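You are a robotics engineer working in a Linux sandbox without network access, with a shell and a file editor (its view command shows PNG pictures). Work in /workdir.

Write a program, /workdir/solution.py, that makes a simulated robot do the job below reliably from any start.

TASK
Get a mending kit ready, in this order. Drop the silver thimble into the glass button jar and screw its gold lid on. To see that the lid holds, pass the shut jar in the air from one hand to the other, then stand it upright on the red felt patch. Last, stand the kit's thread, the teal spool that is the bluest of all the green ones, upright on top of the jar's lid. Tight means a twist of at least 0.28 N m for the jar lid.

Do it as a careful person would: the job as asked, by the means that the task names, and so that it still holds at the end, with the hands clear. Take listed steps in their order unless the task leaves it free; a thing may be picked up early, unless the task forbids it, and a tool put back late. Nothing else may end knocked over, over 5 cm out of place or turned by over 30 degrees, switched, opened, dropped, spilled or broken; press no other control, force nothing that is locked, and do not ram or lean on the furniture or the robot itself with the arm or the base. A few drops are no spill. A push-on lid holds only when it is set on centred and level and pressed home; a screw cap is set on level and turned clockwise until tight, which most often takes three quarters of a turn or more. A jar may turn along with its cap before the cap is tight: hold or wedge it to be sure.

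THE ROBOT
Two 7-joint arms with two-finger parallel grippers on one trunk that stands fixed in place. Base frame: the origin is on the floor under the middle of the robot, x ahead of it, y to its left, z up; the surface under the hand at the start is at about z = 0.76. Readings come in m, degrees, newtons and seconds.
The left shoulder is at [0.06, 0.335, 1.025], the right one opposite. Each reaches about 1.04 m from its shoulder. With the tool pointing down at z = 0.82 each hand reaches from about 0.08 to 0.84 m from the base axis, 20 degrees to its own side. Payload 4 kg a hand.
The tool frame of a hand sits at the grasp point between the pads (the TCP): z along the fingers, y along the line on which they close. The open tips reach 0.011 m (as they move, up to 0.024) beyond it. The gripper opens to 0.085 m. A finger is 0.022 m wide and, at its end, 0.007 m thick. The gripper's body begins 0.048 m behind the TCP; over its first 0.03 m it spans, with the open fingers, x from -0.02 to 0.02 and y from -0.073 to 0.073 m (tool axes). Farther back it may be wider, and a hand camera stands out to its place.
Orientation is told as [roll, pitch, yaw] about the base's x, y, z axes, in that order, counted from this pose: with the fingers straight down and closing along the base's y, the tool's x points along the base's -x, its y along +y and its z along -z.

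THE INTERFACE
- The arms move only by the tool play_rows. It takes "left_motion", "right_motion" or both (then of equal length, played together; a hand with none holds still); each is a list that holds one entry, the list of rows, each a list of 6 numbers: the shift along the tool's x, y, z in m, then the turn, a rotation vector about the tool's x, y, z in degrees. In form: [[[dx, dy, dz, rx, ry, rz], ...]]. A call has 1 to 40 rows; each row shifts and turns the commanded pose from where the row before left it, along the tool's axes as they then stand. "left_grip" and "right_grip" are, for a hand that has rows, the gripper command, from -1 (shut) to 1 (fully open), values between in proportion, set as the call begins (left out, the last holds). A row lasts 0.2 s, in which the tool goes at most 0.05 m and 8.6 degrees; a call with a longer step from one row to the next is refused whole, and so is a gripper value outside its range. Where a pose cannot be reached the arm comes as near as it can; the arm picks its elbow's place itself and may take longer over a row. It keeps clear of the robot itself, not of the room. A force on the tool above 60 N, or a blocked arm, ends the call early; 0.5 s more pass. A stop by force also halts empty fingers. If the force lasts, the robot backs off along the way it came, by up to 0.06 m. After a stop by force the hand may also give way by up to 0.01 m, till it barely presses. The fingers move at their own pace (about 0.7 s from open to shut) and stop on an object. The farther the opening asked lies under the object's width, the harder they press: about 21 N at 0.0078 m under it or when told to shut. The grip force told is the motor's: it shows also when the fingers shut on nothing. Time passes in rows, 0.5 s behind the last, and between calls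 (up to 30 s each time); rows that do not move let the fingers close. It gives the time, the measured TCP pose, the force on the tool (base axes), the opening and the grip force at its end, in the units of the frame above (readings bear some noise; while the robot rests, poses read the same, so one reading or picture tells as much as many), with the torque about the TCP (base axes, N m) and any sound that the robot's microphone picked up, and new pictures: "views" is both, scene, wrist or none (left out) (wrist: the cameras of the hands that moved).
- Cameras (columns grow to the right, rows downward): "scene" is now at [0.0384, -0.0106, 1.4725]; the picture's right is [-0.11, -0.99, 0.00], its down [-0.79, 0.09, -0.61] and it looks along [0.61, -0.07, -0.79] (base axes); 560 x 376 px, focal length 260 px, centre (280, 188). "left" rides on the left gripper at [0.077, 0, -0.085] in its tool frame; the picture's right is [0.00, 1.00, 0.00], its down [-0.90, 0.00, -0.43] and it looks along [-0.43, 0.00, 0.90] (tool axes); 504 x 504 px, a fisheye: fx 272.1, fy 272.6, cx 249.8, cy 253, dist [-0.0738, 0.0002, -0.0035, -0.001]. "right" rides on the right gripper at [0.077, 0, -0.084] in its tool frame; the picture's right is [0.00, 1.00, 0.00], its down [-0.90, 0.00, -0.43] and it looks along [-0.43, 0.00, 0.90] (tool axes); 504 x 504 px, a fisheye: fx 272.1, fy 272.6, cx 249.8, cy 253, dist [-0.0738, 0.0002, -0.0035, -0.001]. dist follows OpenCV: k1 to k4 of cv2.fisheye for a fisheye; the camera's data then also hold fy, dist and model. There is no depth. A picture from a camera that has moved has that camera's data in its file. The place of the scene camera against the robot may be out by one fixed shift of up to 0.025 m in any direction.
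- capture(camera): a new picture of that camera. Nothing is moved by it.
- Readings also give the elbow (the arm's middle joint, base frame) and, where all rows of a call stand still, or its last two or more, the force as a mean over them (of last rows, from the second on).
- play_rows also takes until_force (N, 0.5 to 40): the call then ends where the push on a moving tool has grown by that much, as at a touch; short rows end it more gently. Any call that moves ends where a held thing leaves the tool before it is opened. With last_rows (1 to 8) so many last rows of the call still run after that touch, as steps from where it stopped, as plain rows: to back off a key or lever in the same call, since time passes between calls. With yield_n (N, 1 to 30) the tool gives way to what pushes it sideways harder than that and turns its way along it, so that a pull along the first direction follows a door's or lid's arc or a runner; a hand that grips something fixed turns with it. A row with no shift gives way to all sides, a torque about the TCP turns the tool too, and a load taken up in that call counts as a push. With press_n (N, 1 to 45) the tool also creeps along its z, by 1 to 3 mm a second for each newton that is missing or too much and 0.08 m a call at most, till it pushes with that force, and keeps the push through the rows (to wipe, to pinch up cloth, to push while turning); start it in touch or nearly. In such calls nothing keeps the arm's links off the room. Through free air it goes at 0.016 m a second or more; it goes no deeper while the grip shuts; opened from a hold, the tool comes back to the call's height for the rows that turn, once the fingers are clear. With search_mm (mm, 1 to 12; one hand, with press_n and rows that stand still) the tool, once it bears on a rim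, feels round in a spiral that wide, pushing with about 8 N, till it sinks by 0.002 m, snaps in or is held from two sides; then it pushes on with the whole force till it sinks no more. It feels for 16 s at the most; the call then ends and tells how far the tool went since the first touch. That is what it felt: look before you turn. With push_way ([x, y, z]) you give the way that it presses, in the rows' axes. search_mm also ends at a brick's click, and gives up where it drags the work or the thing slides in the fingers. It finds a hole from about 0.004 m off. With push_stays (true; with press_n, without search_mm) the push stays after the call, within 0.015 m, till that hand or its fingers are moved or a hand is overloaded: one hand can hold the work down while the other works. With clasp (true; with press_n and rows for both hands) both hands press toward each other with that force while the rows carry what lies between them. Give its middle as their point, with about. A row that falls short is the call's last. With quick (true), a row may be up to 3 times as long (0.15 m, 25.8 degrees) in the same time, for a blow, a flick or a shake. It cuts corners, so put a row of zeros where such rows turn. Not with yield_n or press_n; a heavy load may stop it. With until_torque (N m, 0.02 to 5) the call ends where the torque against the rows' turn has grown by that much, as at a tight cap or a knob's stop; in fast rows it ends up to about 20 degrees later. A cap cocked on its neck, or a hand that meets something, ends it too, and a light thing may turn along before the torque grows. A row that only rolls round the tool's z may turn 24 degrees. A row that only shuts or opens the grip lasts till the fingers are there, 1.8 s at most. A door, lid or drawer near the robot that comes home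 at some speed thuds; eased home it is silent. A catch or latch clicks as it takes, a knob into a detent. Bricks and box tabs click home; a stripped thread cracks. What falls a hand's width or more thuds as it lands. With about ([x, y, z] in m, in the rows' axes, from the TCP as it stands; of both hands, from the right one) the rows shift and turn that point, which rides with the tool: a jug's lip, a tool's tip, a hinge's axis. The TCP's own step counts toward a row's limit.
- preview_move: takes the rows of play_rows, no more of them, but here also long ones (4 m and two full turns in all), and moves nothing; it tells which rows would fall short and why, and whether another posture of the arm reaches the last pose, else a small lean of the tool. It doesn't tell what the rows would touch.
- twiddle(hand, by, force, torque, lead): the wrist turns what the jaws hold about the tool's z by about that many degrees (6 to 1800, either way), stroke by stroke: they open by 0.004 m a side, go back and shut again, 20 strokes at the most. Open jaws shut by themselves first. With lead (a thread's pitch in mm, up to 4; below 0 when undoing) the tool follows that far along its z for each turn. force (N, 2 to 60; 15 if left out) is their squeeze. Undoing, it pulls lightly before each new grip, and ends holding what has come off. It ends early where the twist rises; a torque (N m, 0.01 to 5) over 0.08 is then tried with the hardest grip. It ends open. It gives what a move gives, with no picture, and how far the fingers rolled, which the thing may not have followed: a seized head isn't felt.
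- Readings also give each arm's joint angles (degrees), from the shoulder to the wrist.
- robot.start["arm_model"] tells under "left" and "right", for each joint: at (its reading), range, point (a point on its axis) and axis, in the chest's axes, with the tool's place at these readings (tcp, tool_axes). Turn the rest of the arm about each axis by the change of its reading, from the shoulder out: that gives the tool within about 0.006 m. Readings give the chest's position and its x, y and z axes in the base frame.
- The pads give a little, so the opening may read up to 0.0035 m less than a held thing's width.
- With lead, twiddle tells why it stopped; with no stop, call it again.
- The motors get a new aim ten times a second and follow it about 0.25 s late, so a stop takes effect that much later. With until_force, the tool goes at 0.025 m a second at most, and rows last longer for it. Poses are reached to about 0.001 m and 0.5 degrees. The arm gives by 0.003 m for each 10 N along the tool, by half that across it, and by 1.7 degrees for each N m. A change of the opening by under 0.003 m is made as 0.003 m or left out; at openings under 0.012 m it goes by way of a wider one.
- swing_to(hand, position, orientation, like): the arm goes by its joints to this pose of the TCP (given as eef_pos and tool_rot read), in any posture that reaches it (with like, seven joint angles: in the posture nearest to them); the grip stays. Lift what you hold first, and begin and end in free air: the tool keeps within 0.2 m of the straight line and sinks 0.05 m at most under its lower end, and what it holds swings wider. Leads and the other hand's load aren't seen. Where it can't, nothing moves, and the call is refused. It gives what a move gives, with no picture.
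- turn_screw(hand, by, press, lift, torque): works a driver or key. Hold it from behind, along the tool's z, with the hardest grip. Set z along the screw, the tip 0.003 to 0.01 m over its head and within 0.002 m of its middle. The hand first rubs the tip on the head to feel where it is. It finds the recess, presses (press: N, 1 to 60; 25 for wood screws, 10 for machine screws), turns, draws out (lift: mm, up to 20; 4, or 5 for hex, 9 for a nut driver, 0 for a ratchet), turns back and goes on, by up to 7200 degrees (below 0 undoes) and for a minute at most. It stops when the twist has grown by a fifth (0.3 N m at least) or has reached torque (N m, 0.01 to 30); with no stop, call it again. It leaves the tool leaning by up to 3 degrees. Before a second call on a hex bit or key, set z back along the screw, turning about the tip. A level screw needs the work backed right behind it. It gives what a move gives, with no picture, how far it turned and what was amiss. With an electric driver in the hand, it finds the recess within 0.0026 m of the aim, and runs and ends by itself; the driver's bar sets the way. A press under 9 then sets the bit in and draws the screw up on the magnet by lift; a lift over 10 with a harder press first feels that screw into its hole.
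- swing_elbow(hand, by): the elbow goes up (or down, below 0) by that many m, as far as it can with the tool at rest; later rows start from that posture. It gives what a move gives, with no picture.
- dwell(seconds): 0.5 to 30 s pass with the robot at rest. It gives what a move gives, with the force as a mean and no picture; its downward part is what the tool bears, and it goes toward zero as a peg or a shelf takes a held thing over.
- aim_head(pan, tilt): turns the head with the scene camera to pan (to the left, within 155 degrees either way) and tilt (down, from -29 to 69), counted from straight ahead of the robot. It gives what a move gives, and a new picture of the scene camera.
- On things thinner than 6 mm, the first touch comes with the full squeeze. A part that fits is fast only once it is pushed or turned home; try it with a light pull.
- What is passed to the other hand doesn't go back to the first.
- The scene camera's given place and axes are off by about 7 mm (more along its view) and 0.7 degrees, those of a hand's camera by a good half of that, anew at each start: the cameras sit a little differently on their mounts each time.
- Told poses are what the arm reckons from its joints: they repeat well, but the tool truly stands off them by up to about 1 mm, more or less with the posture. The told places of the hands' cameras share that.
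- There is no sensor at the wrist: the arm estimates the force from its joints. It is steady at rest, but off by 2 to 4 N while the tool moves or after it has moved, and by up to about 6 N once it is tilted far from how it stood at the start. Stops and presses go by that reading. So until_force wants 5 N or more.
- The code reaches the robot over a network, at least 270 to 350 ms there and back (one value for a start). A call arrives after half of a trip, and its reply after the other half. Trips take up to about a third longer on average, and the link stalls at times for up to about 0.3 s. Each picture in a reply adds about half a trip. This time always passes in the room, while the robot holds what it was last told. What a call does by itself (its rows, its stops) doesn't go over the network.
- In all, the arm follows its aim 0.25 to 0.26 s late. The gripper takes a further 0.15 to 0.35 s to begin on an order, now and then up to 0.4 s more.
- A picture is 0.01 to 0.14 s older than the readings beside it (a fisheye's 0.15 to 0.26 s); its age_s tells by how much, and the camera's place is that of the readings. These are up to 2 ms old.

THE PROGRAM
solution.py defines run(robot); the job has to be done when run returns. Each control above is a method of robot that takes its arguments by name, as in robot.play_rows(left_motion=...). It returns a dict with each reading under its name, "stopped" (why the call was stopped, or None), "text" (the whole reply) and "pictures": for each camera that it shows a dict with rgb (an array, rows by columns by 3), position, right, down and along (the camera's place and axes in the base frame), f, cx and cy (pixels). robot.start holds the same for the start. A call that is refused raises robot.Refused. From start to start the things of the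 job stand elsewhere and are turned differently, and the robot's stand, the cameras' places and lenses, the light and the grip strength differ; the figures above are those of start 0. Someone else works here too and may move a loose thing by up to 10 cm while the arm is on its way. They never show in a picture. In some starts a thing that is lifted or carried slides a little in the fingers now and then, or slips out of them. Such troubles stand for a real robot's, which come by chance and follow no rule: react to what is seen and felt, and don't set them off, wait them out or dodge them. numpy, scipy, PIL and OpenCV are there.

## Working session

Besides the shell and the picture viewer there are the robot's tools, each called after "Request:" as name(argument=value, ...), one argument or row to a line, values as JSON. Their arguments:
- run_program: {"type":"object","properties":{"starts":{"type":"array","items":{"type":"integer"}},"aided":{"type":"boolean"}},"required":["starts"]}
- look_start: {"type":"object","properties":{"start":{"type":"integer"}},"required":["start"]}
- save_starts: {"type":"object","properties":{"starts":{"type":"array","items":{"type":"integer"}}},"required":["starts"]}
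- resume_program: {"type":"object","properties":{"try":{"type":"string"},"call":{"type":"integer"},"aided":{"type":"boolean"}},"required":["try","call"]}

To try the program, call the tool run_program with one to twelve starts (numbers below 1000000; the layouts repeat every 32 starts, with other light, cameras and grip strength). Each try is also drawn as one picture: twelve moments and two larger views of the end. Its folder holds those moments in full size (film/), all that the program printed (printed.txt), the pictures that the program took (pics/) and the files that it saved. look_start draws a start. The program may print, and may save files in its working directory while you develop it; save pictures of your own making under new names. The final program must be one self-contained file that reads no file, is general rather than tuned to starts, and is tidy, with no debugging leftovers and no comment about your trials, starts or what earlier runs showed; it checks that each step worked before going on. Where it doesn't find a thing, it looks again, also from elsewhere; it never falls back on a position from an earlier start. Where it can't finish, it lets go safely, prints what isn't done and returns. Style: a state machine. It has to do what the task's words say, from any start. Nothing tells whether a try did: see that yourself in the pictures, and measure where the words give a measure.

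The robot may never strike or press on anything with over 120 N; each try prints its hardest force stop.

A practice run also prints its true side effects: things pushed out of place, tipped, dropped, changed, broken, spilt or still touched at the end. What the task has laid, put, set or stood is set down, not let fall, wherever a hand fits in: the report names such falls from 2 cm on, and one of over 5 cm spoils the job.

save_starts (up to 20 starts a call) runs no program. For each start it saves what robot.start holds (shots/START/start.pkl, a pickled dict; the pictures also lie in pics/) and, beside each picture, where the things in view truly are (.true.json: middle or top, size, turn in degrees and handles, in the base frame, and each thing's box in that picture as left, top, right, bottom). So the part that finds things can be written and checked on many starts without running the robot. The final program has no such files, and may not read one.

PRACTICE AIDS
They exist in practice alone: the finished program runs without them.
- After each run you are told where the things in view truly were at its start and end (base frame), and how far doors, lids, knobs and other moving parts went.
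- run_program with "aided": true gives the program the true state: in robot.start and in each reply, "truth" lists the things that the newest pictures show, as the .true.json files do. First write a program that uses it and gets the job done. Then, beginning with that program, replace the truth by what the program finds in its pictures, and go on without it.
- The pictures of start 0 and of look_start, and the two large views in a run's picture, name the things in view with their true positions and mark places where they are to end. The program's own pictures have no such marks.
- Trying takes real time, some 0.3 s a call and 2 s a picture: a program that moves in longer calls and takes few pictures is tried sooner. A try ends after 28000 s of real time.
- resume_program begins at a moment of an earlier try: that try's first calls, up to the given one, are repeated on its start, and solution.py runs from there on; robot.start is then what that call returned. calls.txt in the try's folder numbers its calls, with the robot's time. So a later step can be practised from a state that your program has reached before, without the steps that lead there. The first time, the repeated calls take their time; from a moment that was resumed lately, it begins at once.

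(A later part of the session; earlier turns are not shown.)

Request:
run_program(
  starts=[13,14,15,16,17,18,19,20],
  aided=true,
)

```text
start 13: the program ran to its end; ended at 295 s after 141 calls; force stops 0; side effects: none; picture: runs/013_start13/film.png
truly, at the start (base frame, m): thimble middle [0.657, 0.224, 0.771], turned -63.0 degrees; button jar middle [0.536, -0.081, 0.809], turned -88.0 degrees; felt patch middle [0.553, 0.046, 0.761], turned 54.0 degrees; thread spool middle [0.908, 0.039, 0.778], turned 31.0 degrees; jar lid middle [0.52, -0.2, 0.767], turned -90.0 degrees; button middle [0.524, -0.075, 0.766], turned -8.0 degrees; button middle [0.548, -0.088, 0.769], turned 32.0 degrees; button middle [0.535, -0.067, 0.769], turned 72.0 degrees; button middle [0.697, -0.212, 0.766], turned -90.0 degrees; button middle [0.708, -0.239, 0.766], turned -40.0 degrees; button middle [0.699, -0.287, 0.766], turned 10.0 degrees; button tray middle [0.72, -0.25, 0.769], turned -87.0 degrees; button middle [0.724, -0.262, 0.766], turned 110.0 degrees
truly, at the end (base frame, m): thimble middle [0.547, 0.045, 0.785], turned -122.0 degrees; button jar middle [0.554, 0.047, 0.812], turned -90.0 degrees; felt patch middle [0.553, 0.046, 0.761], turned 54.0 degrees; thread spool middle [0.556, 0.046, 0.892], turned -30.0 degrees; jar lid middle [0.554, 0.047, 0.857], turned 0.0 degrees; stitch length dial middle [0.794, 0.551, 0.978], turned to -20.0 degrees (shut -60.0, open 60.0); tailors chalk middle [0.702, -0.37, 0.763], turned -70.0 degrees; felt patch middle [0.721, 0.385, 0.761], turned -85.0 degrees; stitch pattern dial middle [0.794, 0.551, 0.895], turned to -60.0 degrees (shut -60.0, open 60.0); button middle [0.699, -0.287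, 0.766], turned 10.0 degrees; handwheel middle [0.855, 0.481, 0.975], turned to -0.0 degrees (shut 0.0, open 360.0); lint roller middle [0.769, 0.296, 0.785], turned 1.0 degrees; button middle [0.724, -0.262, 0.766], turned 110.0 degrees; button middle [0.708, -0.239, 0.766], turned -40.0 degrees; button middle [0.742, -0.288, 0.766], turned 160.0 degrees; button tray middle [0.72, -0.25, 0.769], turned -87.0 degrees
truly, parts that move: stitch length dial turns from -60 (shut) to 60 (open) degrees: -20 at the start, -20 to -20 on the way, -20 at the end; stitch pattern dial turns from -60 (shut) to 60 (open) degrees: -60 at the start, -60 to -60 on the way, -60 at the end; handwheel turns from 0 (shut) to 360 (open) degrees: -0 at the start, -0 to -0 on the way, -0 at the end; bobbin winder shaft turns from 0 (shut) to 360 (open) degrees: 0 at the start, 0 to 0 on the way, 0 at the end; power switch slides from 0 (shut) to 22 (open) mm: 0 at the start, 0 to 0 on the way, 0 at the end; bobbin winder lever slides from 0 (shut) to 20 (open) mm: 0 at the start, 0 to 0 on the way, 0 at the end; lint roller drum turns from 0 (shut) to 360 (open) degrees: 0 at the start, 0 to 0 on the way, 0 at the end
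# 34 pick_lid: the lid slipped out of the fingers
# 141 The mending kit is ready.

start 14: the program ran to its end; ended at 307 s after 141 calls; force stops 0; side effects: none; picture: runs/013_start14/film.png
truly, at the start (base frame, m): thimble middle [0.542, 0.003, 0.771], turned 161.0 degrees; button jar middle [0.41, -0.056, 0.809], turned -12.0 degrees; felt patch middle [0.448, 0.323, 0.761], turned 73.0 degrees; thread spool middle [0.858, 0.039, 0.778], turned 31.0 degrees; jar lid middle [0.47, -0.2, 0.767], turned -90.0 degrees; button middle [0.414, -0.069, 0.769], turned -172.0 degrees; button middle [0.419, -0.046, 0.769], turned 108.0 degrees; button middle [0.397, -0.053, 0.769], turned 148.0 degrees; button middle [0.401, -0.066, 0.766], turned 68.0 degrees; button middle [0.406, -0.043, 0.766], turned 28.0 degrees; moss green thread spool middle [0.668, 0.178, 0.775], turned 34.0 degrees; button middle [0.423, -0.059, 0.766], turned -12.0 degrees; forest green thread spool middle [0.696, 0.195, 0.775], turned 33.0 degrees; lint roller middle [0.719, 0.296, 0.785], turned 1.0 degrees; forest green thread spool middle [0.701, 0.094, 0.775], turned 33.0 degrees
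truly, at the end (base frame, m): thimble middle [0.445, 0.317, 0.785], turned -165.0 degrees; button jar middle [0.449, 0.322, 0.812], turned 12.0 degrees; felt patch middle [0.448, 0.323, 0.761], turned 73.0 degrees; thread spool middle [0.449, 0.322, 0.892], turned -13.0 degrees; jar lid middle [0.449, 0.322, 0.857], turned 5.0 degrees; button middle [0.453, 0.336, 0.772], turned 132.0 degrees; button middle [0.462, 0.325, 0.769], turned 12.0 degrees; button middle [0.44, 0.333, 0.769], turned 52.0 degrees; button middle [0.458, 0.312, 0.772], turned -148.0 degrees; button middle [0.435, 0.319, 0.772], turned 172.0 degrees; button middle [0.445, 0.309, 0.769], turned 92.0 degrees; stitch length dial middle [0.744, 0.551, 0.978], turned to -20.0 degrees (shut -60.0, open 60.0); tailors chalk middle [0.652, -0.369, 0.763], turned -70.0 degrees; handwheel middle [0.805, 0.481, 0.975], turned to -0.0 degrees (shut 0.0, open 360.0); felt patch middle [0.67, 0.385, 0.761], turned -85.0 degrees; button middle [0.649, -0.287, 0.766], turned 10.0 degrees
truly, parts that move: stitch length dial turns from -60 (shut) to 60 (open) degrees: -20 at the start, -20 to -20 on the way, -20 at the end; stitch pattern dial turns from -60 (shut) to 60 (open) degrees: -60 at the start, -60 to -60 on the way, -60 at the end; handwheel turns from 0 (shut) to 360 (open) degrees: -0 at the start, -0 to -0 on the way, -0 at the end; bobbin winder shaft turns from 0 (shut) to 360 (open) degrees: 0 at the start, 0 to 0 on the way, 0 at the end; bobbin winder lever slides from 0 (shut) to 20 (open) mm: 0 at the start, 0 to 0 on the way, 0 at the end; power switch slides from 0 (shut) to 22 (open) mm: 0 at the start, 0 to 0 on the way, 0 at the end; speed slider slides from 0 (shut) to 40 (open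) mm: 0 at the start, 0 to 0 on the way, 0 at the end; lint roller drum turns from 0 (shut) to 360 (open) degrees: 0 at the start, 0 to 0 on the way, 0 at the end
# 141 The mending kit is ready.

start 15: the program ran to its end; ended at 293 s after 122 calls; force stops 0; side effects: none; picture: runs/013_start15/film.png
truly, at the start (base frame, m): thimble middle [0.363, -0.082, 0.771], turned 143.0 degrees; button jar middle [0.477, -0.095, 0.809], turned 120.0 degrees; felt patch middle [0.567, 0.309, 0.761], turned -4.0 degrees; thread spool middle [0.858, -0.011, 0.778], turned 31.0 degrees; jar lid middle [0.47, -0.25, 0.767], turned -90.0 degrees; button middle [0.463, -0.095, 0.769], turned -120.0 degrees; button middle [0.484, -0.107, 0.769], turned -80.0 degrees; button middle [0.47, -0.107, 0.766], turned 160.0 degrees; button middle [0.484, -0.083, 0.769], turned -40.0 degrees; button middle [0.47, -0.083, 0.766], turned 120.0 degrees; button middle [0.647, -0.262, 0.766], turned -90.0 degrees; moss green thread spool middle [0.668, 0.128, 0.775], turned 34.0 degrees; button middle [0.658, -0.289, 0.766], turned -40.0 degrees; button middle [0.649, -0.337, 0.766], turned 10.0 degrees; button tray middle [0.67, -0.3, 0.769], turned -87.0 degrees; button middle [0.689, -0.266, 0.766], turned 60.0 degrees
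truly, at the end (base frame, m): thimble middle [0.567, 0.308, 0.785], turned 89.0 degrees; button jar middle [0.566, 0.309, 0.812], turned 146.0 degrees; felt patch middle [0.567, 0.309, 0.761], turned -4.0 degrees; thread spool middle [0.568, 0.307, 0.892], turned 4.0 degrees; jar lid middle [0.566, 0.309, 0.857], turned 39.0 degrees; stitch length dial middle [0.744, 0.501, 0.978], turned to -20.0 degrees (shut -60.0, open 60.0); button middle [0.567, 0.322, 0.772], turned -14.0 degrees; button middle [0.555, 0.316, 0.769], turned 146.0 degrees; button middle [0.554, 0.303, 0.772], turned -94.0 degrees; button middle [0.579, 0.315, 0.769], turned -134.0 degrees; button middle [0.578, 0.301, 0.772], turned -54.0 degrees; button middle [0.565, 0.295, 0.769], turned -174.0 degrees; stitch pattern dial middle [0.744, 0.501, 0.895], turned to -60.0 degrees (shut -60.0, open 60.0); tailors chalk middle [0.652, -0.42, 0.763], turned -70.0 degrees; button middle [0.649, -0.337, 0.766], turned 10.0 degrees; handwheel middle [0.805, 0.431, 0.975], turned to -0.0 degrees (shut 0.0, open 360.0)
truly, parts that move: stitch length dial turns from -60 (shut) to 60 (open) degrees: -20 at the start, -20 to -20 on the way, -20 at the end; stitch pattern dial turns from -60 (shut) to 60 (open) degrees: -60 at the start, -60 to -60 on the way, -60 at the end; bobbin winder shaft turns from 0 (shut) to 360 (open) degrees: 0 at the start, 0 to 0 on the way, 0 at the end; handwheel turns from 0 (shut) to 360 (open) degrees: -0 at the start, -0 to -0 on the way, -0 at the end; power switch slides from 0 (shut) to 22 (open) mm: 0 at the start, 0 to 0 on the way, 0 at the end; bobbin winder lever slides from 0 (shut) to 20 (open) mm: 0 at the start, 0 to 0 on the way, 0 at the end; lint roller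 drum turns from 0 (shut) to 360 (open) degrees: 0 at the start, 0 to 0 on the way, 0 at the end
# 122 The mending kit is ready.

start 16: the program ran to its end; ended at 282 s after 122 calls; force stops 0; side effects: none; picture: runs/013_start16/film.png
truly, at the start (base frame, m): thimble middle [0.46, 0.011, 0.771], turned 160.0 degrees; button jar middle [0.594, -0.079, 0.809], turned -139.0 degrees; felt patch middle [0.521, 0.463, 0.761], turned -74.0 degrees; thread spool middle [0.908, 0.039, 0.778], turned 31.0 degrees; jar lid middle [0.52, -0.2, 0.767], turned -90.0 degrees; button middle [0.604, -0.07, 0.769], turned 21.0 degrees; button middle [0.697, -0.212, 0.766], turned -90.0 degrees; button middle [0.708, -0.239, 0.766], turned -40.0 degrees; button middle [0.699, -0.287, 0.766], turned 10.0 degrees; button tray middle [0.72, -0.25, 0.769], turned -87.0 degrees; button middle [0.724, -0.262, 0.766], turned 110.0 degrees; button middle [0.739, -0.216, 0.766], turned 60.0 degrees
truly, at the end (base frame, m): thimble middle [0.52, 0.463, 0.785], turned 148.0 degrees; button jar middle [0.52, 0.462, 0.812], turned -137.0 degrees; felt patch middle [0.521, 0.463, 0.761], turned -74.0 degrees; thread spool middle [0.521, 0.46, 0.892], turned 4.0 degrees; jar lid middle [0.52, 0.462, 0.857], turned 41.0 degrees; button middle [0.522, 0.449, 0.772], turned -17.0 degrees; button middle [0.506, 0.466, 0.772], turned 63.0 degrees; button middle [0.509, 0.453, 0.769], turned -137.0 degrees; button middle [0.529, 0.472, 0.772], turned 23.0 degrees; button middle [0.533, 0.458, 0.769], turned -97.0 degrees; button middle [0.516, 0.476, 0.769], turned -57.0 degrees; stitch length dial middle [0.794, 0.551, 0.978], turned to -20.0 degrees (shut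 -60.0, open 60.0); tailors chalk middle [0.702, -0.37, 0.763], turned -70.0 degrees; felt patch middle [0.721, 0.385, 0.761], turned -85.0 degrees; stitch pattern dial middle [0.794, 0.551, 0.895], turned to -60.0 degrees (shut -60.0, open 60.0); button middle [0.699, -0.287, 0.766], turned 10.0 degrees
truly, parts that move: stitch length dial turns from -60 (shut) to 60 (open) degrees: -20 at the start, -20 to -20 on the way, -20 at the end; stitch pattern dial turns from -60 (shut) to 60 (open) degrees: -60 at the start, -60 to -60 on the way, -60 at the end; handwheel turns from 0 (shut) to 360 (open) degrees: -0 at the start, -0 to -0 on the way, -0 at the end; bobbin winder shaft turns from 0 (shut) to 360 (open) degrees: 0 at the start, 0 to 0 on the way, 0 at the end; power switch slides from 0 (shut) to 22 (open) mm: 0 at the start, 0 to 0 on the way, 0 at the end; bobbin winder lever slides from 0 (shut) to 20 (open) mm: 0 at the start, 0 to 0 on the way, 0 at the end; lint roller drum turns from 0 (shut) to 360 (open) degrees: 0 at the start, 0 to 0 on the way, 0 at the end; accessory drawer slides from 0 (shut) to 65 (open) mm: 0 at the start, 0 to 0 on the way, 0 at the end
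# 122 The mending kit is ready.

start 17: the program ran to its end; ended at 289 s after 129 calls; force stops 0; side effects: none; picture: runs/013_start17/film.png
truly, at the start (base frame, m): thimble middle [0.563, -0.185, 0.771], turned -147.0 degrees; button jar middle [0.584, 0.102, 0.809], turned 87.0 degrees; felt patch middle [0.416, 0.166, 0.761], turned 108.0 degrees; thread spool middle [0.858, -0.011, 0.778], turned 31.0 degrees; jar lid middle [0.47, -0.25, 0.767], turned -90.0 degrees; button middle [0.572, 0.109, 0.769], turned -153.0 degrees; button middle [0.572, 0.096, 0.766], turned 127.0 degrees; button middle [0.583, 0.088, 0.769], turned -113.0 degrees; button middle [0.596, 0.108, 0.769], turned -73.0 degrees; button middle [0.647, -0.262, 0.766], turned -90.0 degrees; button middle [0.658, -0.289, 0.766], turned -40.0 degrees; moss green thread spool middle [0.668, 0.128, 0.775], turned 34.0 degrees; button middle [0.649, -0.337, 0.766], turned 10.0 degrees; button tray middle [0.67, -0.3, 0.769], turned -87.0 degrees; button middle [0.689, -0.266, 0.766], turned 60.0 degrees; button middle [0.674, -0.312, 0.766], turned 110.0 degrees
truly, at the end (base frame, m): thimble middle [0.421, 0.185, 0.784], turned -129.0 degrees; button jar middle [0.415, 0.167, 0.812], turned 57.0 degrees; felt patch middle [0.416, 0.166, 0.761], turned 108.0 degrees; thread spool middle [0.413, 0.165, 0.892], turned -38.0 degrees; jar lid middle [0.415, 0.167, 0.857], turned -11.0 degrees; stitch length dial middle [0.744, 0.501, 0.978], turned to -20.0 degrees (shut -60.0, open 60.0); stitch pattern dial middle [0.744, 0.501, 0.895], turned to -60.0 degrees (shut -60.0, open 60.0); tailors chalk middle [0.652, -0.42, 0.763], turned -70.0 degrees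; button middle [0.649, -0.337, 0.766], turned 10.0 degrees; handwheel middle [0.805, 0.431, 0.975], turned to -0.0 degrees (shut 0.0, open 360.0); bobbin winder lever middle [0.787, 0.542, 1.043], slid to 0.0 (shut 0.0, open 0.02); felt patch middle [0.671, 0.335, 0.761], turned -85.0 degrees; button middle [0.658, -0.289, 0.766], turned -40.0 degrees; button middle [0.674, -0.312, 0.766], turned 110.0 degrees; button tray middle [0.67, -0.3, 0.769], turned -87.0 degrees; button middle [0.692, -0.338, 0.766], turned 160.0 degrees
truly, parts that move: stitch length dial turns from -60 (shut) to 60 (open) degrees: -20 at the start, -20 to -20 on the way, -20 at the end; stitch pattern dial turns from -60 (shut) to 60 (open) degrees: -60 at the start, -60 to -60 on the way, -60 at the end; bobbin winder shaft turns from 0 (shut) to 360 (open) degrees: 0 at the start, 0 to 0 on the way, 0 at the end; handwheel turns from 0 (shut) to 360 (open) degrees: -0 at the start, -0 to -0 on the way, -0 at the end; power switch slides from 0 (shut) to 22 (open) mm: 0 at the start, 0 to 0 on the way, 0 at the end; speed slider slides from 0 (shut) to 40 (open) mm: 0 at the start, 0 to 0 on the way, 0 at the end; bobbin winder lever slides from 0 (shut) to 20 (open) mm: 0 at the start, 0 to 0 on the way, 0 at the end; snap press lever turns from 0 (shut) to 32 (open) degrees: -0 at the start, -0 to -0 on the way, -0 at the end
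# 129 The mending kit is ready.

start 18: the program ran to its end; ended at 298 s after 131 calls; force stops 0; side effects: none; picture: runs/013_start18/film.png
truly, at the start (base frame, m): thimble middle [0.606, -0.122, 0.771], turned 14.0 degrees; button jar middle [0.422, 0.116, 0.809], turned -141.0 degrees; felt patch middle [0.396, 0.319, 0.761], turned 83.0 degrees; thread spool middle [0.858, -0.011, 0.778], turned 31.0 degrees; jar lid middle [0.47, -0.25, 0.767], turned -90.0 degrees; button middle [0.409, 0.121, 0.769], turned 59.0 degrees; button middle [0.433, 0.125, 0.769], turned 19.0 degrees; button middle [0.424, 0.102, 0.769], turned -21.0 degrees; button middle [0.411, 0.107, 0.766], turned -141.0 degrees; lint roller middle [0.719, 0.246, 0.785], turned 1.0 degrees; moss green thread spool middle [0.668, 0.128, 0.775], turned 34.0 degrees
truly, at the end (base frame, m): thimble middle [0.387, 0.318, 0.785], turned 41.0 degrees; button jar middle [0.395, 0.318, 0.812], turned -125.0 degrees; felt patch middle [0.396, 0.319, 0.761], turned 83.0 degrees; thread spool middle [0.397, 0.316, 0.892], turned -24.0 degrees; jar lid middle [0.395, 0.318, 0.857], turned 8.0 degrees; stitch length dial middle [0.744, 0.501, 0.978], turned to -20.0 degrees (shut -60.0, open 60.0); button middle [0.403, 0.329, 0.772], turned 35.0 degrees; button middle [0.408, 0.316, 0.769], turned -85.0 degrees; button middle [0.389, 0.33, 0.769], turned -45.0 degrees; button middle [0.401, 0.305, 0.772], turned -5.0 degrees; button middle [0.381, 0.319, 0.772], turned 75.0 degrees; stitch pattern dial middle [0.744, 0.501, 0.895], turned to -60.0 degrees (shut -60.0, open 60.0); button middle [0.387, 0.306, 0.769], turned -125.0 degrees; tailors chalk middle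 [0.652, -0.42, 0.763], turned -70.0 degrees; button middle [0.649, -0.337, 0.766], turned 10.0 degrees; handwheel middle [0.805, 0.431, 0.975], turned to -0.0 degrees (shut 0.0, open 360.0)
truly, parts that move: stitch length dial turns from -60 (shut) to 60 (open) degrees: -20 at the start, -20 to -20 on the way, -20 at the end; stitch pattern dial turns from -60 (shut) to 60 (open) degrees: -60 at the start, -60 to -60 on the way, -60 at the end; bobbin winder shaft turns from 0 (shut) to 360 (open) degrees: 0 at the start, 0 to 0 on the way, 0 at the end; handwheel turns from 0 (shut) to 360 (open) degrees: -0 at the start, -0 to -0 on the way, -0 at the end; bobbin winder lever slides from 0 (shut) to 20 (open) mm: 0 at the start, 0 to 0 on the way, 0 at the end; power switch slides from 0 (shut) to 22 (open) mm: 0 at the start, 0 to 0 on the way, 0 at the end; speed slider slides from 0 (shut) to 40 (open) mm: 0 at the start, 0 to 0 on the way, 0 at the end; snap press lever turns from 0 (shut) to 32 (open) degrees: -0 at the start, -0 to -0 on the way, -0 at the end
# 131 The mending kit is ready.

start 19: the program ran to its end; ended at 321 s after 148 calls; force stops 0; side effects: none; picture: runs/013_start19/film.png
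truly, at the start (base frame, m): thimble middle [0.385, -0.147, 0.771], turned 163.0 degrees; button jar middle [0.452, -0.05, 0.809], turned 29.0 degrees; felt patch middle [0.409, 0.223, 0.761], turned 14.0 degrees; thread spool middle [0.858, -0.011, 0.778], turned 31.0 degrees; jar lid middle [0.47, -0.25, 0.767], turned -90.0 degrees; button middle [0.452, -0.036, 0.769], turned 149.0 degrees; button middle [0.44, -0.043, 0.766], turned 69.0 degrees; button middle [0.464, -0.043, 0.766], turned 29.0 degrees; button middle [0.44, -0.057, 0.769], turned -171.0 degrees; button middle [0.464, -0.057, 0.769], turned -131.0 degrees; button middle [0.647, -0.262, 0.766], turned -90.0 degrees; button middle [0.649, -0.337, 0.766], turned 10.0 degrees; button middle [0.658, -0.289, 0.766], turned -40.0 degrees; button tray middle [0.67, -0.3, 0.769], turned -87.0 degrees; button middle [0.674, -0.312, 0.766], turned 110.0 degrees; snap press lever middle [0.862, -0.36, 1.07], turned to -0.0 degrees (shut 0.0, open 32.0)
truly, at the end (base frame, m): thimble middle [0.402, 0.228, 0.785], turned -154.0 degrees; button jar middle [0.409, 0.222, 0.812], turned 27.0 degrees; felt patch middle [0.409, 0.223, 0.761], turned 14.0 degrees; thread spool middle [0.41, 0.218, 0.892], turned -33.0 degrees; jar lid middle [0.409, 0.222, 0.857], turned -6.0 degrees; stitch length dial middle [0.744, 0.501, 0.978], turned to -20.0 degrees (shut -60.0, open 60.0); stitch pattern dial middle [0.744, 0.501, 0.895], turned to -60.0 degrees (shut -60.0, open 60.0); tailors chalk middle [0.652, -0.42, 0.763], turned -70.0 degrees; button middle [0.649, -0.337, 0.766], turned 10.0 degrees; handwheel middle [0.805, 0.431, 0.975], turned to -0.0 degrees (shut 0.0, open 360.0); button middle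 [0.41, 0.236, 0.772], turned 147.0 degrees; button middle [0.421, 0.228, 0.769], turned 27.0 degrees; felt patch middle [0.671, 0.335, 0.761], turned -85.0 degrees; button middle [0.398, 0.229, 0.769], turned 67.0 degrees; button middle [0.658, -0.289, 0.766], turned -40.0 degrees; button middle [0.421, 0.214, 0.772], turned -134.0 degrees
truly, parts that move: snap press lever turns from 0 (shut) to 32 (open) degrees: -0 at the start, -0 to -0 on the way, -0 at the end; stitch length dial turns from -60 (shut) to 60 (open) degrees: -20 at the start, -20 to -20 on the way, -20 at the end; stitch pattern dial turns from -60 (shut) to 60 (open) degrees: -60 at the start, -60 to -60 on the way, -60 at the end; handwheel turns from 0 (shut) to 360 (open) degrees: -0 at the start, -0 to -0 on the way, -0 at the end; power switch slides from 0 (shut) to 22 (open) mm: 0 at the start, 0 to 0 on the way, 0 at the end; speed slider slides from 0 (shut) to 40 (open) mm: 0 at the start, 0 to 0 on the way, 0 at the end
# 148 The mending kit is ready.

start 20: the program ran to its end; ended at 286 s after 127 calls; force stops 0; side effects: none; picture: runs/013_start20/film.png
truly, at the start (base frame, m): thimble middle [0.647, 0.078, 0.771], turned -136.0 degrees; button jar middle [0.631, -0.05, 0.809], turned -151.0 degrees; felt patch middle [0.428, 0.04, 0.761], turned -21.0 degrees; thread spool middle [0.908, -0.011, 0.778], turned 31.0 degrees; jar lid middle [0.52, -0.25, 0.767], turned -90.0 degrees
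truly, at the end (base frame, m): thimble middle [0.435, 0.029, 0.785], turned 155.0 degrees; button jar middle [0.43, 0.038, 0.812], turned 152.0 degrees; felt patch middle [0.428, 0.04, 0.761], turned -21.0 degrees; thread spool middle [0.429, 0.036, 0.892], turned -38.0 degrees; jar lid middle [0.43, 0.038, 0.857], turned -2.0 degrees; stitch length dial middle [0.794, 0.501, 0.978], turned to -20.0 degrees (shut -60.0, open 60.0); tailors chalk middle [0.702, -0.42, 0.763], turned -70.0 degrees; stitch pattern dial middle [0.794, 0.501, 0.895], turned to -60.0 degrees (shut -60.0, open 60.0); button middle [0.699, -0.337, 0.766], turned 10.0 degrees; felt patch middle [0.721, 0.335, 0.761], turned -85.0 degrees; button middle [0.708, -0.289, 0.766], turned -40.0 degrees; button middle [0.724, -0.312, 0.766], turned 110.0 degrees; handwheel middle [0.855, 0.431, 0.975], turned to -0.0 degrees (shut 0.0, open 360.0); button middle [0.697, -0.262, 0.766], turned -90.0 degrees; button tray middle [0.72, -0.3, 0.769], turned -87.0 degrees; button middle [0.742, -0.338, 0.766], turned 160.0 degrees
truly, parts that move: stitch length dial turns from -60 (shut) to 60 (open) degrees: -20 at the start, -20 to -20 on the way, -20 at the end; stitch pattern dial turns from -60 (shut) to 60 (open) degrees: -60 at the start, -60 to -60 on the way, -60 at the end; bobbin winder shaft turns from 0 (shut) to 360 (open) degrees: 0 at the start, 0 to 0 on the way, 0 at the end; power switch slides from 0 (shut) to 22 (open) mm: 0 at the start, 0 to 0 on the way, 0 at the end; bobbin winder lever slides from 0 (shut) to 20 (open) mm: 0 at the start, 0 to 0 on the way, 0 at the end; handwheel turns from 0 (shut) to 360 (open) degrees: -0 at the start, -0 to -0 on the way, -0 at the end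; accessory drawer slides from 0 (shut) to 65 (open) mm: 0 at the start, 0 to 0 on the way, 0 at the end; snap press lever turns from 0 (shut) to 32 (open) degrees: -0 at the start, -0 to -0 on the way, -0 at the end
# 127 The mending kit is ready.
```

```bash
cd /workdir && ls && wc -l src/*.py && cat build.sh && cat harness.py && cat summ.py
```

```text
__pycache__
build.sh
crops.py
data.py
dev.py
ex1.py
ex2.py
ex3.py
harness.py
kin.py
lib0.py
mos.py
mounts.pkl
obs.pkl
pics
runs
shots
solution.py
src
start0
summ.py
t1.py
t2.py
t3.py
t4.py
t5.py
t6.py
t7.py
t8.py
t9.py
tr.py
v
vis0.py
   47 src/a_head.py
  171 src/b_view.py
  220 src/c_find.py
  245 src/d_arm.py
  605 src/e_job.py
 1288 total
#!/bin/sh
# build.sh final | dev [extra.py]
cd /workdir
cat src/[a-z]_*.py > solution.py
if [ "$1" = dev ]; then cat harness.py $2 >> solution.py; fi
python3 -m py_compile solution.py && wc -l solution.py


# ---- development harness (not part of the final program) ----
import json as _json, traceback as _tb
class _Spy:
    def __init__(s, robot):
        s._r=robot;s.start=robot.start;s.Refused=robot.Refused;s.n=0;s.out=[];s.log=[];s.T={};s.job=None;s.state='';s.note(robot.start)
    def note(s,r):
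        seen=set()
        for t in r.get('truth',[]):
            n=t['name']
            if n not in('button jar','jar lid','thimble','felt patch','thread spool') or n in seen: continue
            if (n=='thread spool' and (t['size'][0]!=0.035 or t['centre'][0]>1.03)) or (n=='felt patch' and t['size'][0]>0.0745 and t['centre'][0]>0.64) or (n=='felt patch' and n in s.T and t['size']!=s.T[n]['size']): continue
            seen.add(n);o=s.T.get(n)
            if o and (np.linalg.norm(np.array(o['centre'])-t['centre'])>0.0015 or abs(o['tilt']-t['tilt'])>2 or abs(o['yaw']-t['yaw'])>1): s.out.append(f"      ~{n} {t['centre']} y{t['yaw']} t{t['tilt']}")
            s.T[n]=t
    def __getattr__(s,name):
        def f(**k):
            s.n+=1
            try: r=getattr(s._r,name)(**k)
            except s.Refused as e: s.out.append(f'{s.n} REFUSED {name} {e}');raise
            side=k.get('hand') or k.get('camera') or ('left' if 'left_motion' in k else 'right')
            if name=='capture':
                a=s.job.left if side=='left' else s.job.right;p=r['pictures'][side]
                s.log.append(dict(tag=s.state,call=s.n,cam=side,position=p['position'].tolist(),tcp=a.tcp.tolist(),R=a.axes.tolist(),w=a.width,mount=a.mount.tolist(),truth={k:dict(v) for k,v in s.T.items()}))
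                s.out.append(f'{s.n} LOOK {side}')
            else:
                extra=[l[:150] for l in r['text'].split('\n') if not l.startswith(('left_','right_','chest','head','time','left joints','right joints','truth'))]
                opt={a:b for a,b in k.items() if 'motion' not in a and a not in('like','position','orientation','hand')}
                g=lambda x:r.get(side+'_'+x)
                s.out.append(f"{s.n} {side[0]} {name[:5]} t{r.get('time_s')} {g('eef_pos')} q{np.round(g('joint angles')).astype(int).tolist()} F{g('wrist_force')} Tz{g('wrist_torque')[2]} w{g('grip_width')} {g('finger_force')} {opt or ''} {extra or ''}")
            s.note(r);return r
        return f
_NAMES={THIMBLE:'thimble',JAR:'button jar',LID:'jar lid',PATCH:'felt patch',SPOOL:'thread spool'}
def _wrap(job,spy,name,show):
    f=getattr(job,name)
    def g(*a,**k):
        if show is None: spy.state=name;spy.out.append('== '+name)
        r=f(*a,**k)
        if show: spy.out.append('   '+name+' '+show(r,*a))
        return r
    setattr(job,name,g)
def run(robot):
    spy=_Spy(robot);job=spy.job=Job(spy)
    def sight(r,thing,*a):
        if r is None: return thing+' NONE'
        t=spy.T.get(_NAMES[thing])
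        return f"{thing} {np.round(r.middle,4)} ax{bearing(r.axis):.0f}{'L' if r.lying else ''} s{r.support:.2f}"+(f" err{np.round((r.middle-t['centre'])*1e3,1)}" if t else '')
    for st in State:
        if st is not State.DONE: _wrap(job,spy,st.value,None)
    _wrap(job,spy,'spot',sight)
    _wrap(job,spy,'agree',lambda r,thing,ss,*a:f"{r} {sight(job.known.get(thing),thing)} of {[(np.round(x.middle[:2],2).tolist(),round(float(x.support),2)) for x in ss][:9]}")
    _wrap(job,spy,'turn_lid',lambda r,*a:f"{r} turned {job.turned:.0f}")
    _wrap(job,spy,'reach_in',lambda r,g,*a:f"{np.round(g.aim)} room {g.room:.3f}")
    for a in job.rig.arms: _wrap(a,spy,'measure_load',lambda r,*x,a=a:f"{np.round(a.load.middle*1e3,1)} {a.load.upright:.1f}"+(f" true {np.round(a.axes.T@(spy.T[_NAMES[a.load.thing]]['centre']-a.tcp)*1e3,1)}" if spy.T else ''))
    global print,DEBUG
    DEBUG=lambda t:spy.out.append('   '+t)
    _p=print
    def print(*a): _p('#',spy.n,*a);spy.out.append('!! '+' '.join(map(str,a)))
    try:
        if '_SETUP' in globals(): _SETUP(job,spy)
        job.run()
    except Exception: _p(_tb.format_exc())
    finally:
        print=_p
        open('out.txt','w').write('\n'.join(spy.out));_json.dump(spy.log,open('log.json','w'))
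import sys,re,glob
pat=re.compile(sys.argv[2] if len(sys.argv)>2 else r'^(!!|   (still|turn_lid|spot|measure))')
for d in sorted(glob.glob('runs/'+sys.argv[1]+'*'),key=lambda d:(d[:8],int(d.split('start')[1]))):
    print('--',d[5:])
    print('\n'.join(l[:200] for l in open(d+'/out.txt').read().split('\n') if pat.search(l)))
```

```bash
cd /workdir && cat src/a_head.py src/b_view.py
```

```text
"""Mending kit: thimble into the jar, lid on, jar from hand to hand, onto the patch, thread on top.

Lengths are in metres and angles in degrees, in the base frame unless said otherwise.
"""
from collections import Counter
from dataclasses import dataclass, replace
from enum import Enum
from functools import cached_property

import cv2
import numpy as np
from scipy.spatial.transform import Rotation

TABLE = 0.76
UP = np.array([0.0, 0.0, 1.0])
THIMBLE_RADIUS, THIMBLE_HEIGHT = 0.0093, 0.022
JAR_RADIUS, JAR_HEIGHT = 0.032, 0.098
COLLAR_RADIUS, COLLAR_HEIGHT = 0.0253, 0.0812  # the gold ring at the foot of the jar's neck
LID_RADIUS, LID_HEIGHT = 0.027, 0.015
SHUT_HEIGHT = 0.101  # the jar with its lid screwed home
SHUT_LID_Z = TABLE + SHUT_HEIGHT - LID_HEIGHT / 2
PATCH_SIZE = np.array([0.070, 0.099, 0.003])
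SPOOL_RADIUS, SPOOL_LENGTH = 0.0175, 0.056
FULL_OPEN = 0.085
SIDE_TILT = 77  # of the hand that holds the jar from the side
TEAL = 0.56  # least blueness of a green that passes for teal


def at(point, z):
    return np.array([point[0], point[1], z])


def heading(angle):
    return np.array([np.cos(np.radians(angle)), np.sin(np.radians(angle)), 0.0])


def bearing(vector):
    return float(np.degrees(np.arctan2(vector[1], vector[0])))


def nearest_turn(angle, to, period=360):
    return to + (angle - to + period / 2) % period - period / 2


def apart(a, b):
    return float(np.hypot(a[0] - b[0], a[1] - b[1]))


class View:
    """A picture with its camera model and its colours, balanced against the table."""

    def __init__(self, picture, mount=np.zeros(6)):
        axes = np.array([picture[key] for key in ("right", "down", "along")], float)
        self.axes = Rotation.from_rotvec(mount[3:], degrees=True).as_matrix().T @ axes
        self.origin = np.array(picture["position"], float) - mount[:3] @ self.axes
        self.focal = np.array([picture["f"], picture.get("fy", picture["f"])])
        self.centre = np.array([picture["cx"], picture["cy"]]) - 0.5
        self.dist = picture.get("dist")
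        self.raw = picture["rgb"].astype(np.float32)

    def project(self, points):
        local = (np.asarray(points, float) - self.origin) @ self.axes.T
        if self.dist is None:
            scale = 1 / np.maximum(local[..., 2], 1e-6)
        else:
            off = np.maximum(np.hypot(local[..., 0], local[..., 1]), 1e-9)
            angle = np.minimum(np.arctan2(off, local[..., 2]), 1.45)
            scale = angle * np.polyval([*self.dist[::-1], 1], angle ** 2) / off
        return self.centre + self.focal * local[..., :2] * scale[..., None]

    def sample(self, field, points):
        return sample(field, self.project(points))

    @cached_property
    def rgb(self):
        seen = self.sample(self.raw, Grid(0.4, 0.95, -0.4, 0.5, 0.005).points(TABLE)).reshape(-1, 3)
        level = seen.min(axis=1)
        bright = seen[level > 0.6 * np.percentile(level[level > 0], 90)] if level.any() else seen + 180
        unclipped = bright[bright.max(axis=1) < 250]
        table = np.median(unclipped if len(unclipped) > 200 else bright, axis=0)
        return cv2.GaussianBlur(self.raw, (0, 0), 0.7) / table.astype(np.float32)

    @cached_property
    def light(self):
        return self.rgb.max(axis=2)

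    @cached_property
    def shade(self):
        return -np.log(self.rgb.mean(axis=2) + 0.05)

    @cached_property
    def gold(self):
        r, g, b = cv2.split(self.rgb)
        return np.clip((np.minimum(r, g) - b) / (self.light + 0.15), 0, 0.5)

    @cached_property
    def red(self):
        r, g, b = cv2.split(self.rgb)
        return np.clip((r - np.maximum(g, b)) / (self.light + 0.15), 0, 0.5)

    @cached_property
    def green(self):
        r, g, b = cv2.split(self.rgb)
        return np.clip((g - r - 2 * np.maximum(b - g, 0)) / (self.light + 0.15), 0, 0.5)


class Grid:
    """A level grid of cells on which pictures are laid out as seen from above."""

    def __init__(self, x0, x1, y0, y1, cell):
        self.corner, self.cell = np.array([x0, y0]), cell
        self.x, self.y = np.meshgrid(np.arange(x0, x1, cell), np.arange(y0, y1, cell), indexing="ij")

    @classmethod
    def around(cls, point, reach):
        return cls(point[0] - reach, point[0] + reach, point[1] - reach, point[1] + reach, 0.002)

    def read(self, field, points):
        return sample(field, ((points[..., :2] - self.corner) / self.cell)[..., ::-1])

    def points(self, z):
        return np.stack([self.x, self.y, np.full_like(self.x, z)], axis=-1)

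    def ring(self, field, inner, outer):
        """Mean of the field between two radii round each cell."""
        n = int(outer / self.cell) + 1
        radius = np.hypot(*np.mgrid[-n:n + 1, -n:n + 1]) * self.cell
        kernel = ((radius >= inner) & (radius <= outer)).astype(np.float32)
        return cv2.filter2D(field.astype(np.float32), -1, kernel / kernel.sum())

    def peaks(self, score, least, count=4, gap=0.025):
        score = score.copy()
        for _ in range(count):
            cell = np.unravel_index(score.argmax(), score.shape)
            if score[cell] < least:
                return
            yield np.array([self.x[cell], self.y[cell]])
            score[np.hypot(self.x - self.x[cell], self.y - self.y[cell]) < gap] = -np.inf


def sample(field, pixels):
    pixels = np.asarray(pixels, np.float32)
    flat = pixels if pixels.ndim == 3 else pixels.reshape(1, -1, 2)
    values = cv2.remap(field, flat, None, cv2.INTER_LINEAR)
    return values.reshape(pixels.shape[:-1] + field.shape[2:])


def lathe(middle, axis, profile):
    """Points on a round body; the profile lists (place along the axis, radius)."""
    u = np.cross(axis, [0.6, 0.3, 0.7])
    u /= np.linalg.norm(u)
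    angles = np.linspace(0, 2 * np.pi, 36, endpoint=False)[:, None]
    circle = np.cos(angles) * u + np.sin(angles) * np.cross(axis, u)
    return np.vstack([middle + along * axis + radius * circle for along, radius in profile])


def outline(view, parts, count):
    """Evenly spaced places on the silhouettes of convex parts, as blends of the parts' points."""
    blends, size = [], parts.shape[1]
    for index, part in enumerate(parts):
        pixels = view.project(part).astype(np.float32)
        start = cv2.convexHull(pixels, clockwise=False, returnPoints=False)[:, 0]
        end = np.roll(start, -1)
        run = np.r_[0, np.cumsum(np.linalg.norm(pixels[end] - pixels[start], axis=1))]
        place = np.interp((np.arange(count) + 0.5) / count * run[-1], run, np.arange(len(run)))
        edge = np.minimum(place.astype(int), len(start) - 1)
        blends.append((start[edge] + index * size, end[edge] + index * size, place - edge))
    return [np.concatenate(column) for column in zip(*blends)]


def fit(view, field, shape, guess, spread, contrast, spans=(9, 5, 3), ridge=False):
    """Slide the silhouette of shape(pose) onto the edges (or ridges) of a colour field.

    Returns the pose and the share of the silhouette that the picture bears out.
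    """
    guess = pose = np.array(guess, float)
    spread = np.array(spread, float)

    def parts(pose):
        points = np.asarray(shape(pose))
        return points if points.ndim == 3 else points[None]

    for span in spans:
        start, end, share = outline(view, parts(pose), 80)

        def trace(pose, ahead=0.0):
            points = parts(pose).reshape(-1, 3)
            return view.project(points[start] + (share[:, None] + ahead) * (points[end] - points[start]))

        pixels = trace(pose)
        normal = (trace(pose, 0.01) - pixels)[:, ::-1] * [1, -1]
        normal /= np.linalg.norm(normal, axis=1, keepdims=True) + 1e-12
        offsets = np.arange(-span, span + 0.1, 0.25)

        def across(shift):
            return sample(field, pixels[:, None] + (offsets + shift)[:, None] * normal[:, None])

        if ridge:
            width = max(0.05 * np.ptp(pixels, axis=0).max(), 1.5)
            response = sum(across(k * width) * w for k, w in ((-2, -0.5), (-0.5, 1 / 3), (0, 1 / 3), (0.5, 1 / 3), (2, -0.5)))
        else:
            response = across(-1.25) - across(1.25)
        found = response.max(axis=1) > contrast
        if found.sum() < 8:
            return pose, 0.0
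        target = pixels + offsets[response.argmax(axis=1), None] * normal

        def misses(pose):
            return ((trace(pose) - target) * normal).sum(axis=1)[found]

        for _ in range(4):
            miss = misses(pose)
            slope = np.array([(misses(pose + 0.01 * step) - miss) / 0.01 for step in np.diag(spread)]).T
            weight = 0.25 / (1 + (3 * miss / span) ** 2)
            pull = slope.T @ (weight * miss) + (pose - guess) / spread
            pose = pose - spread * np.linalg.solve(slope.T * weight @ slope + np.eye(len(pose)), pull)
    return pose, float((np.abs(misses(pose)) < 1.5).sum() / len(found))
```

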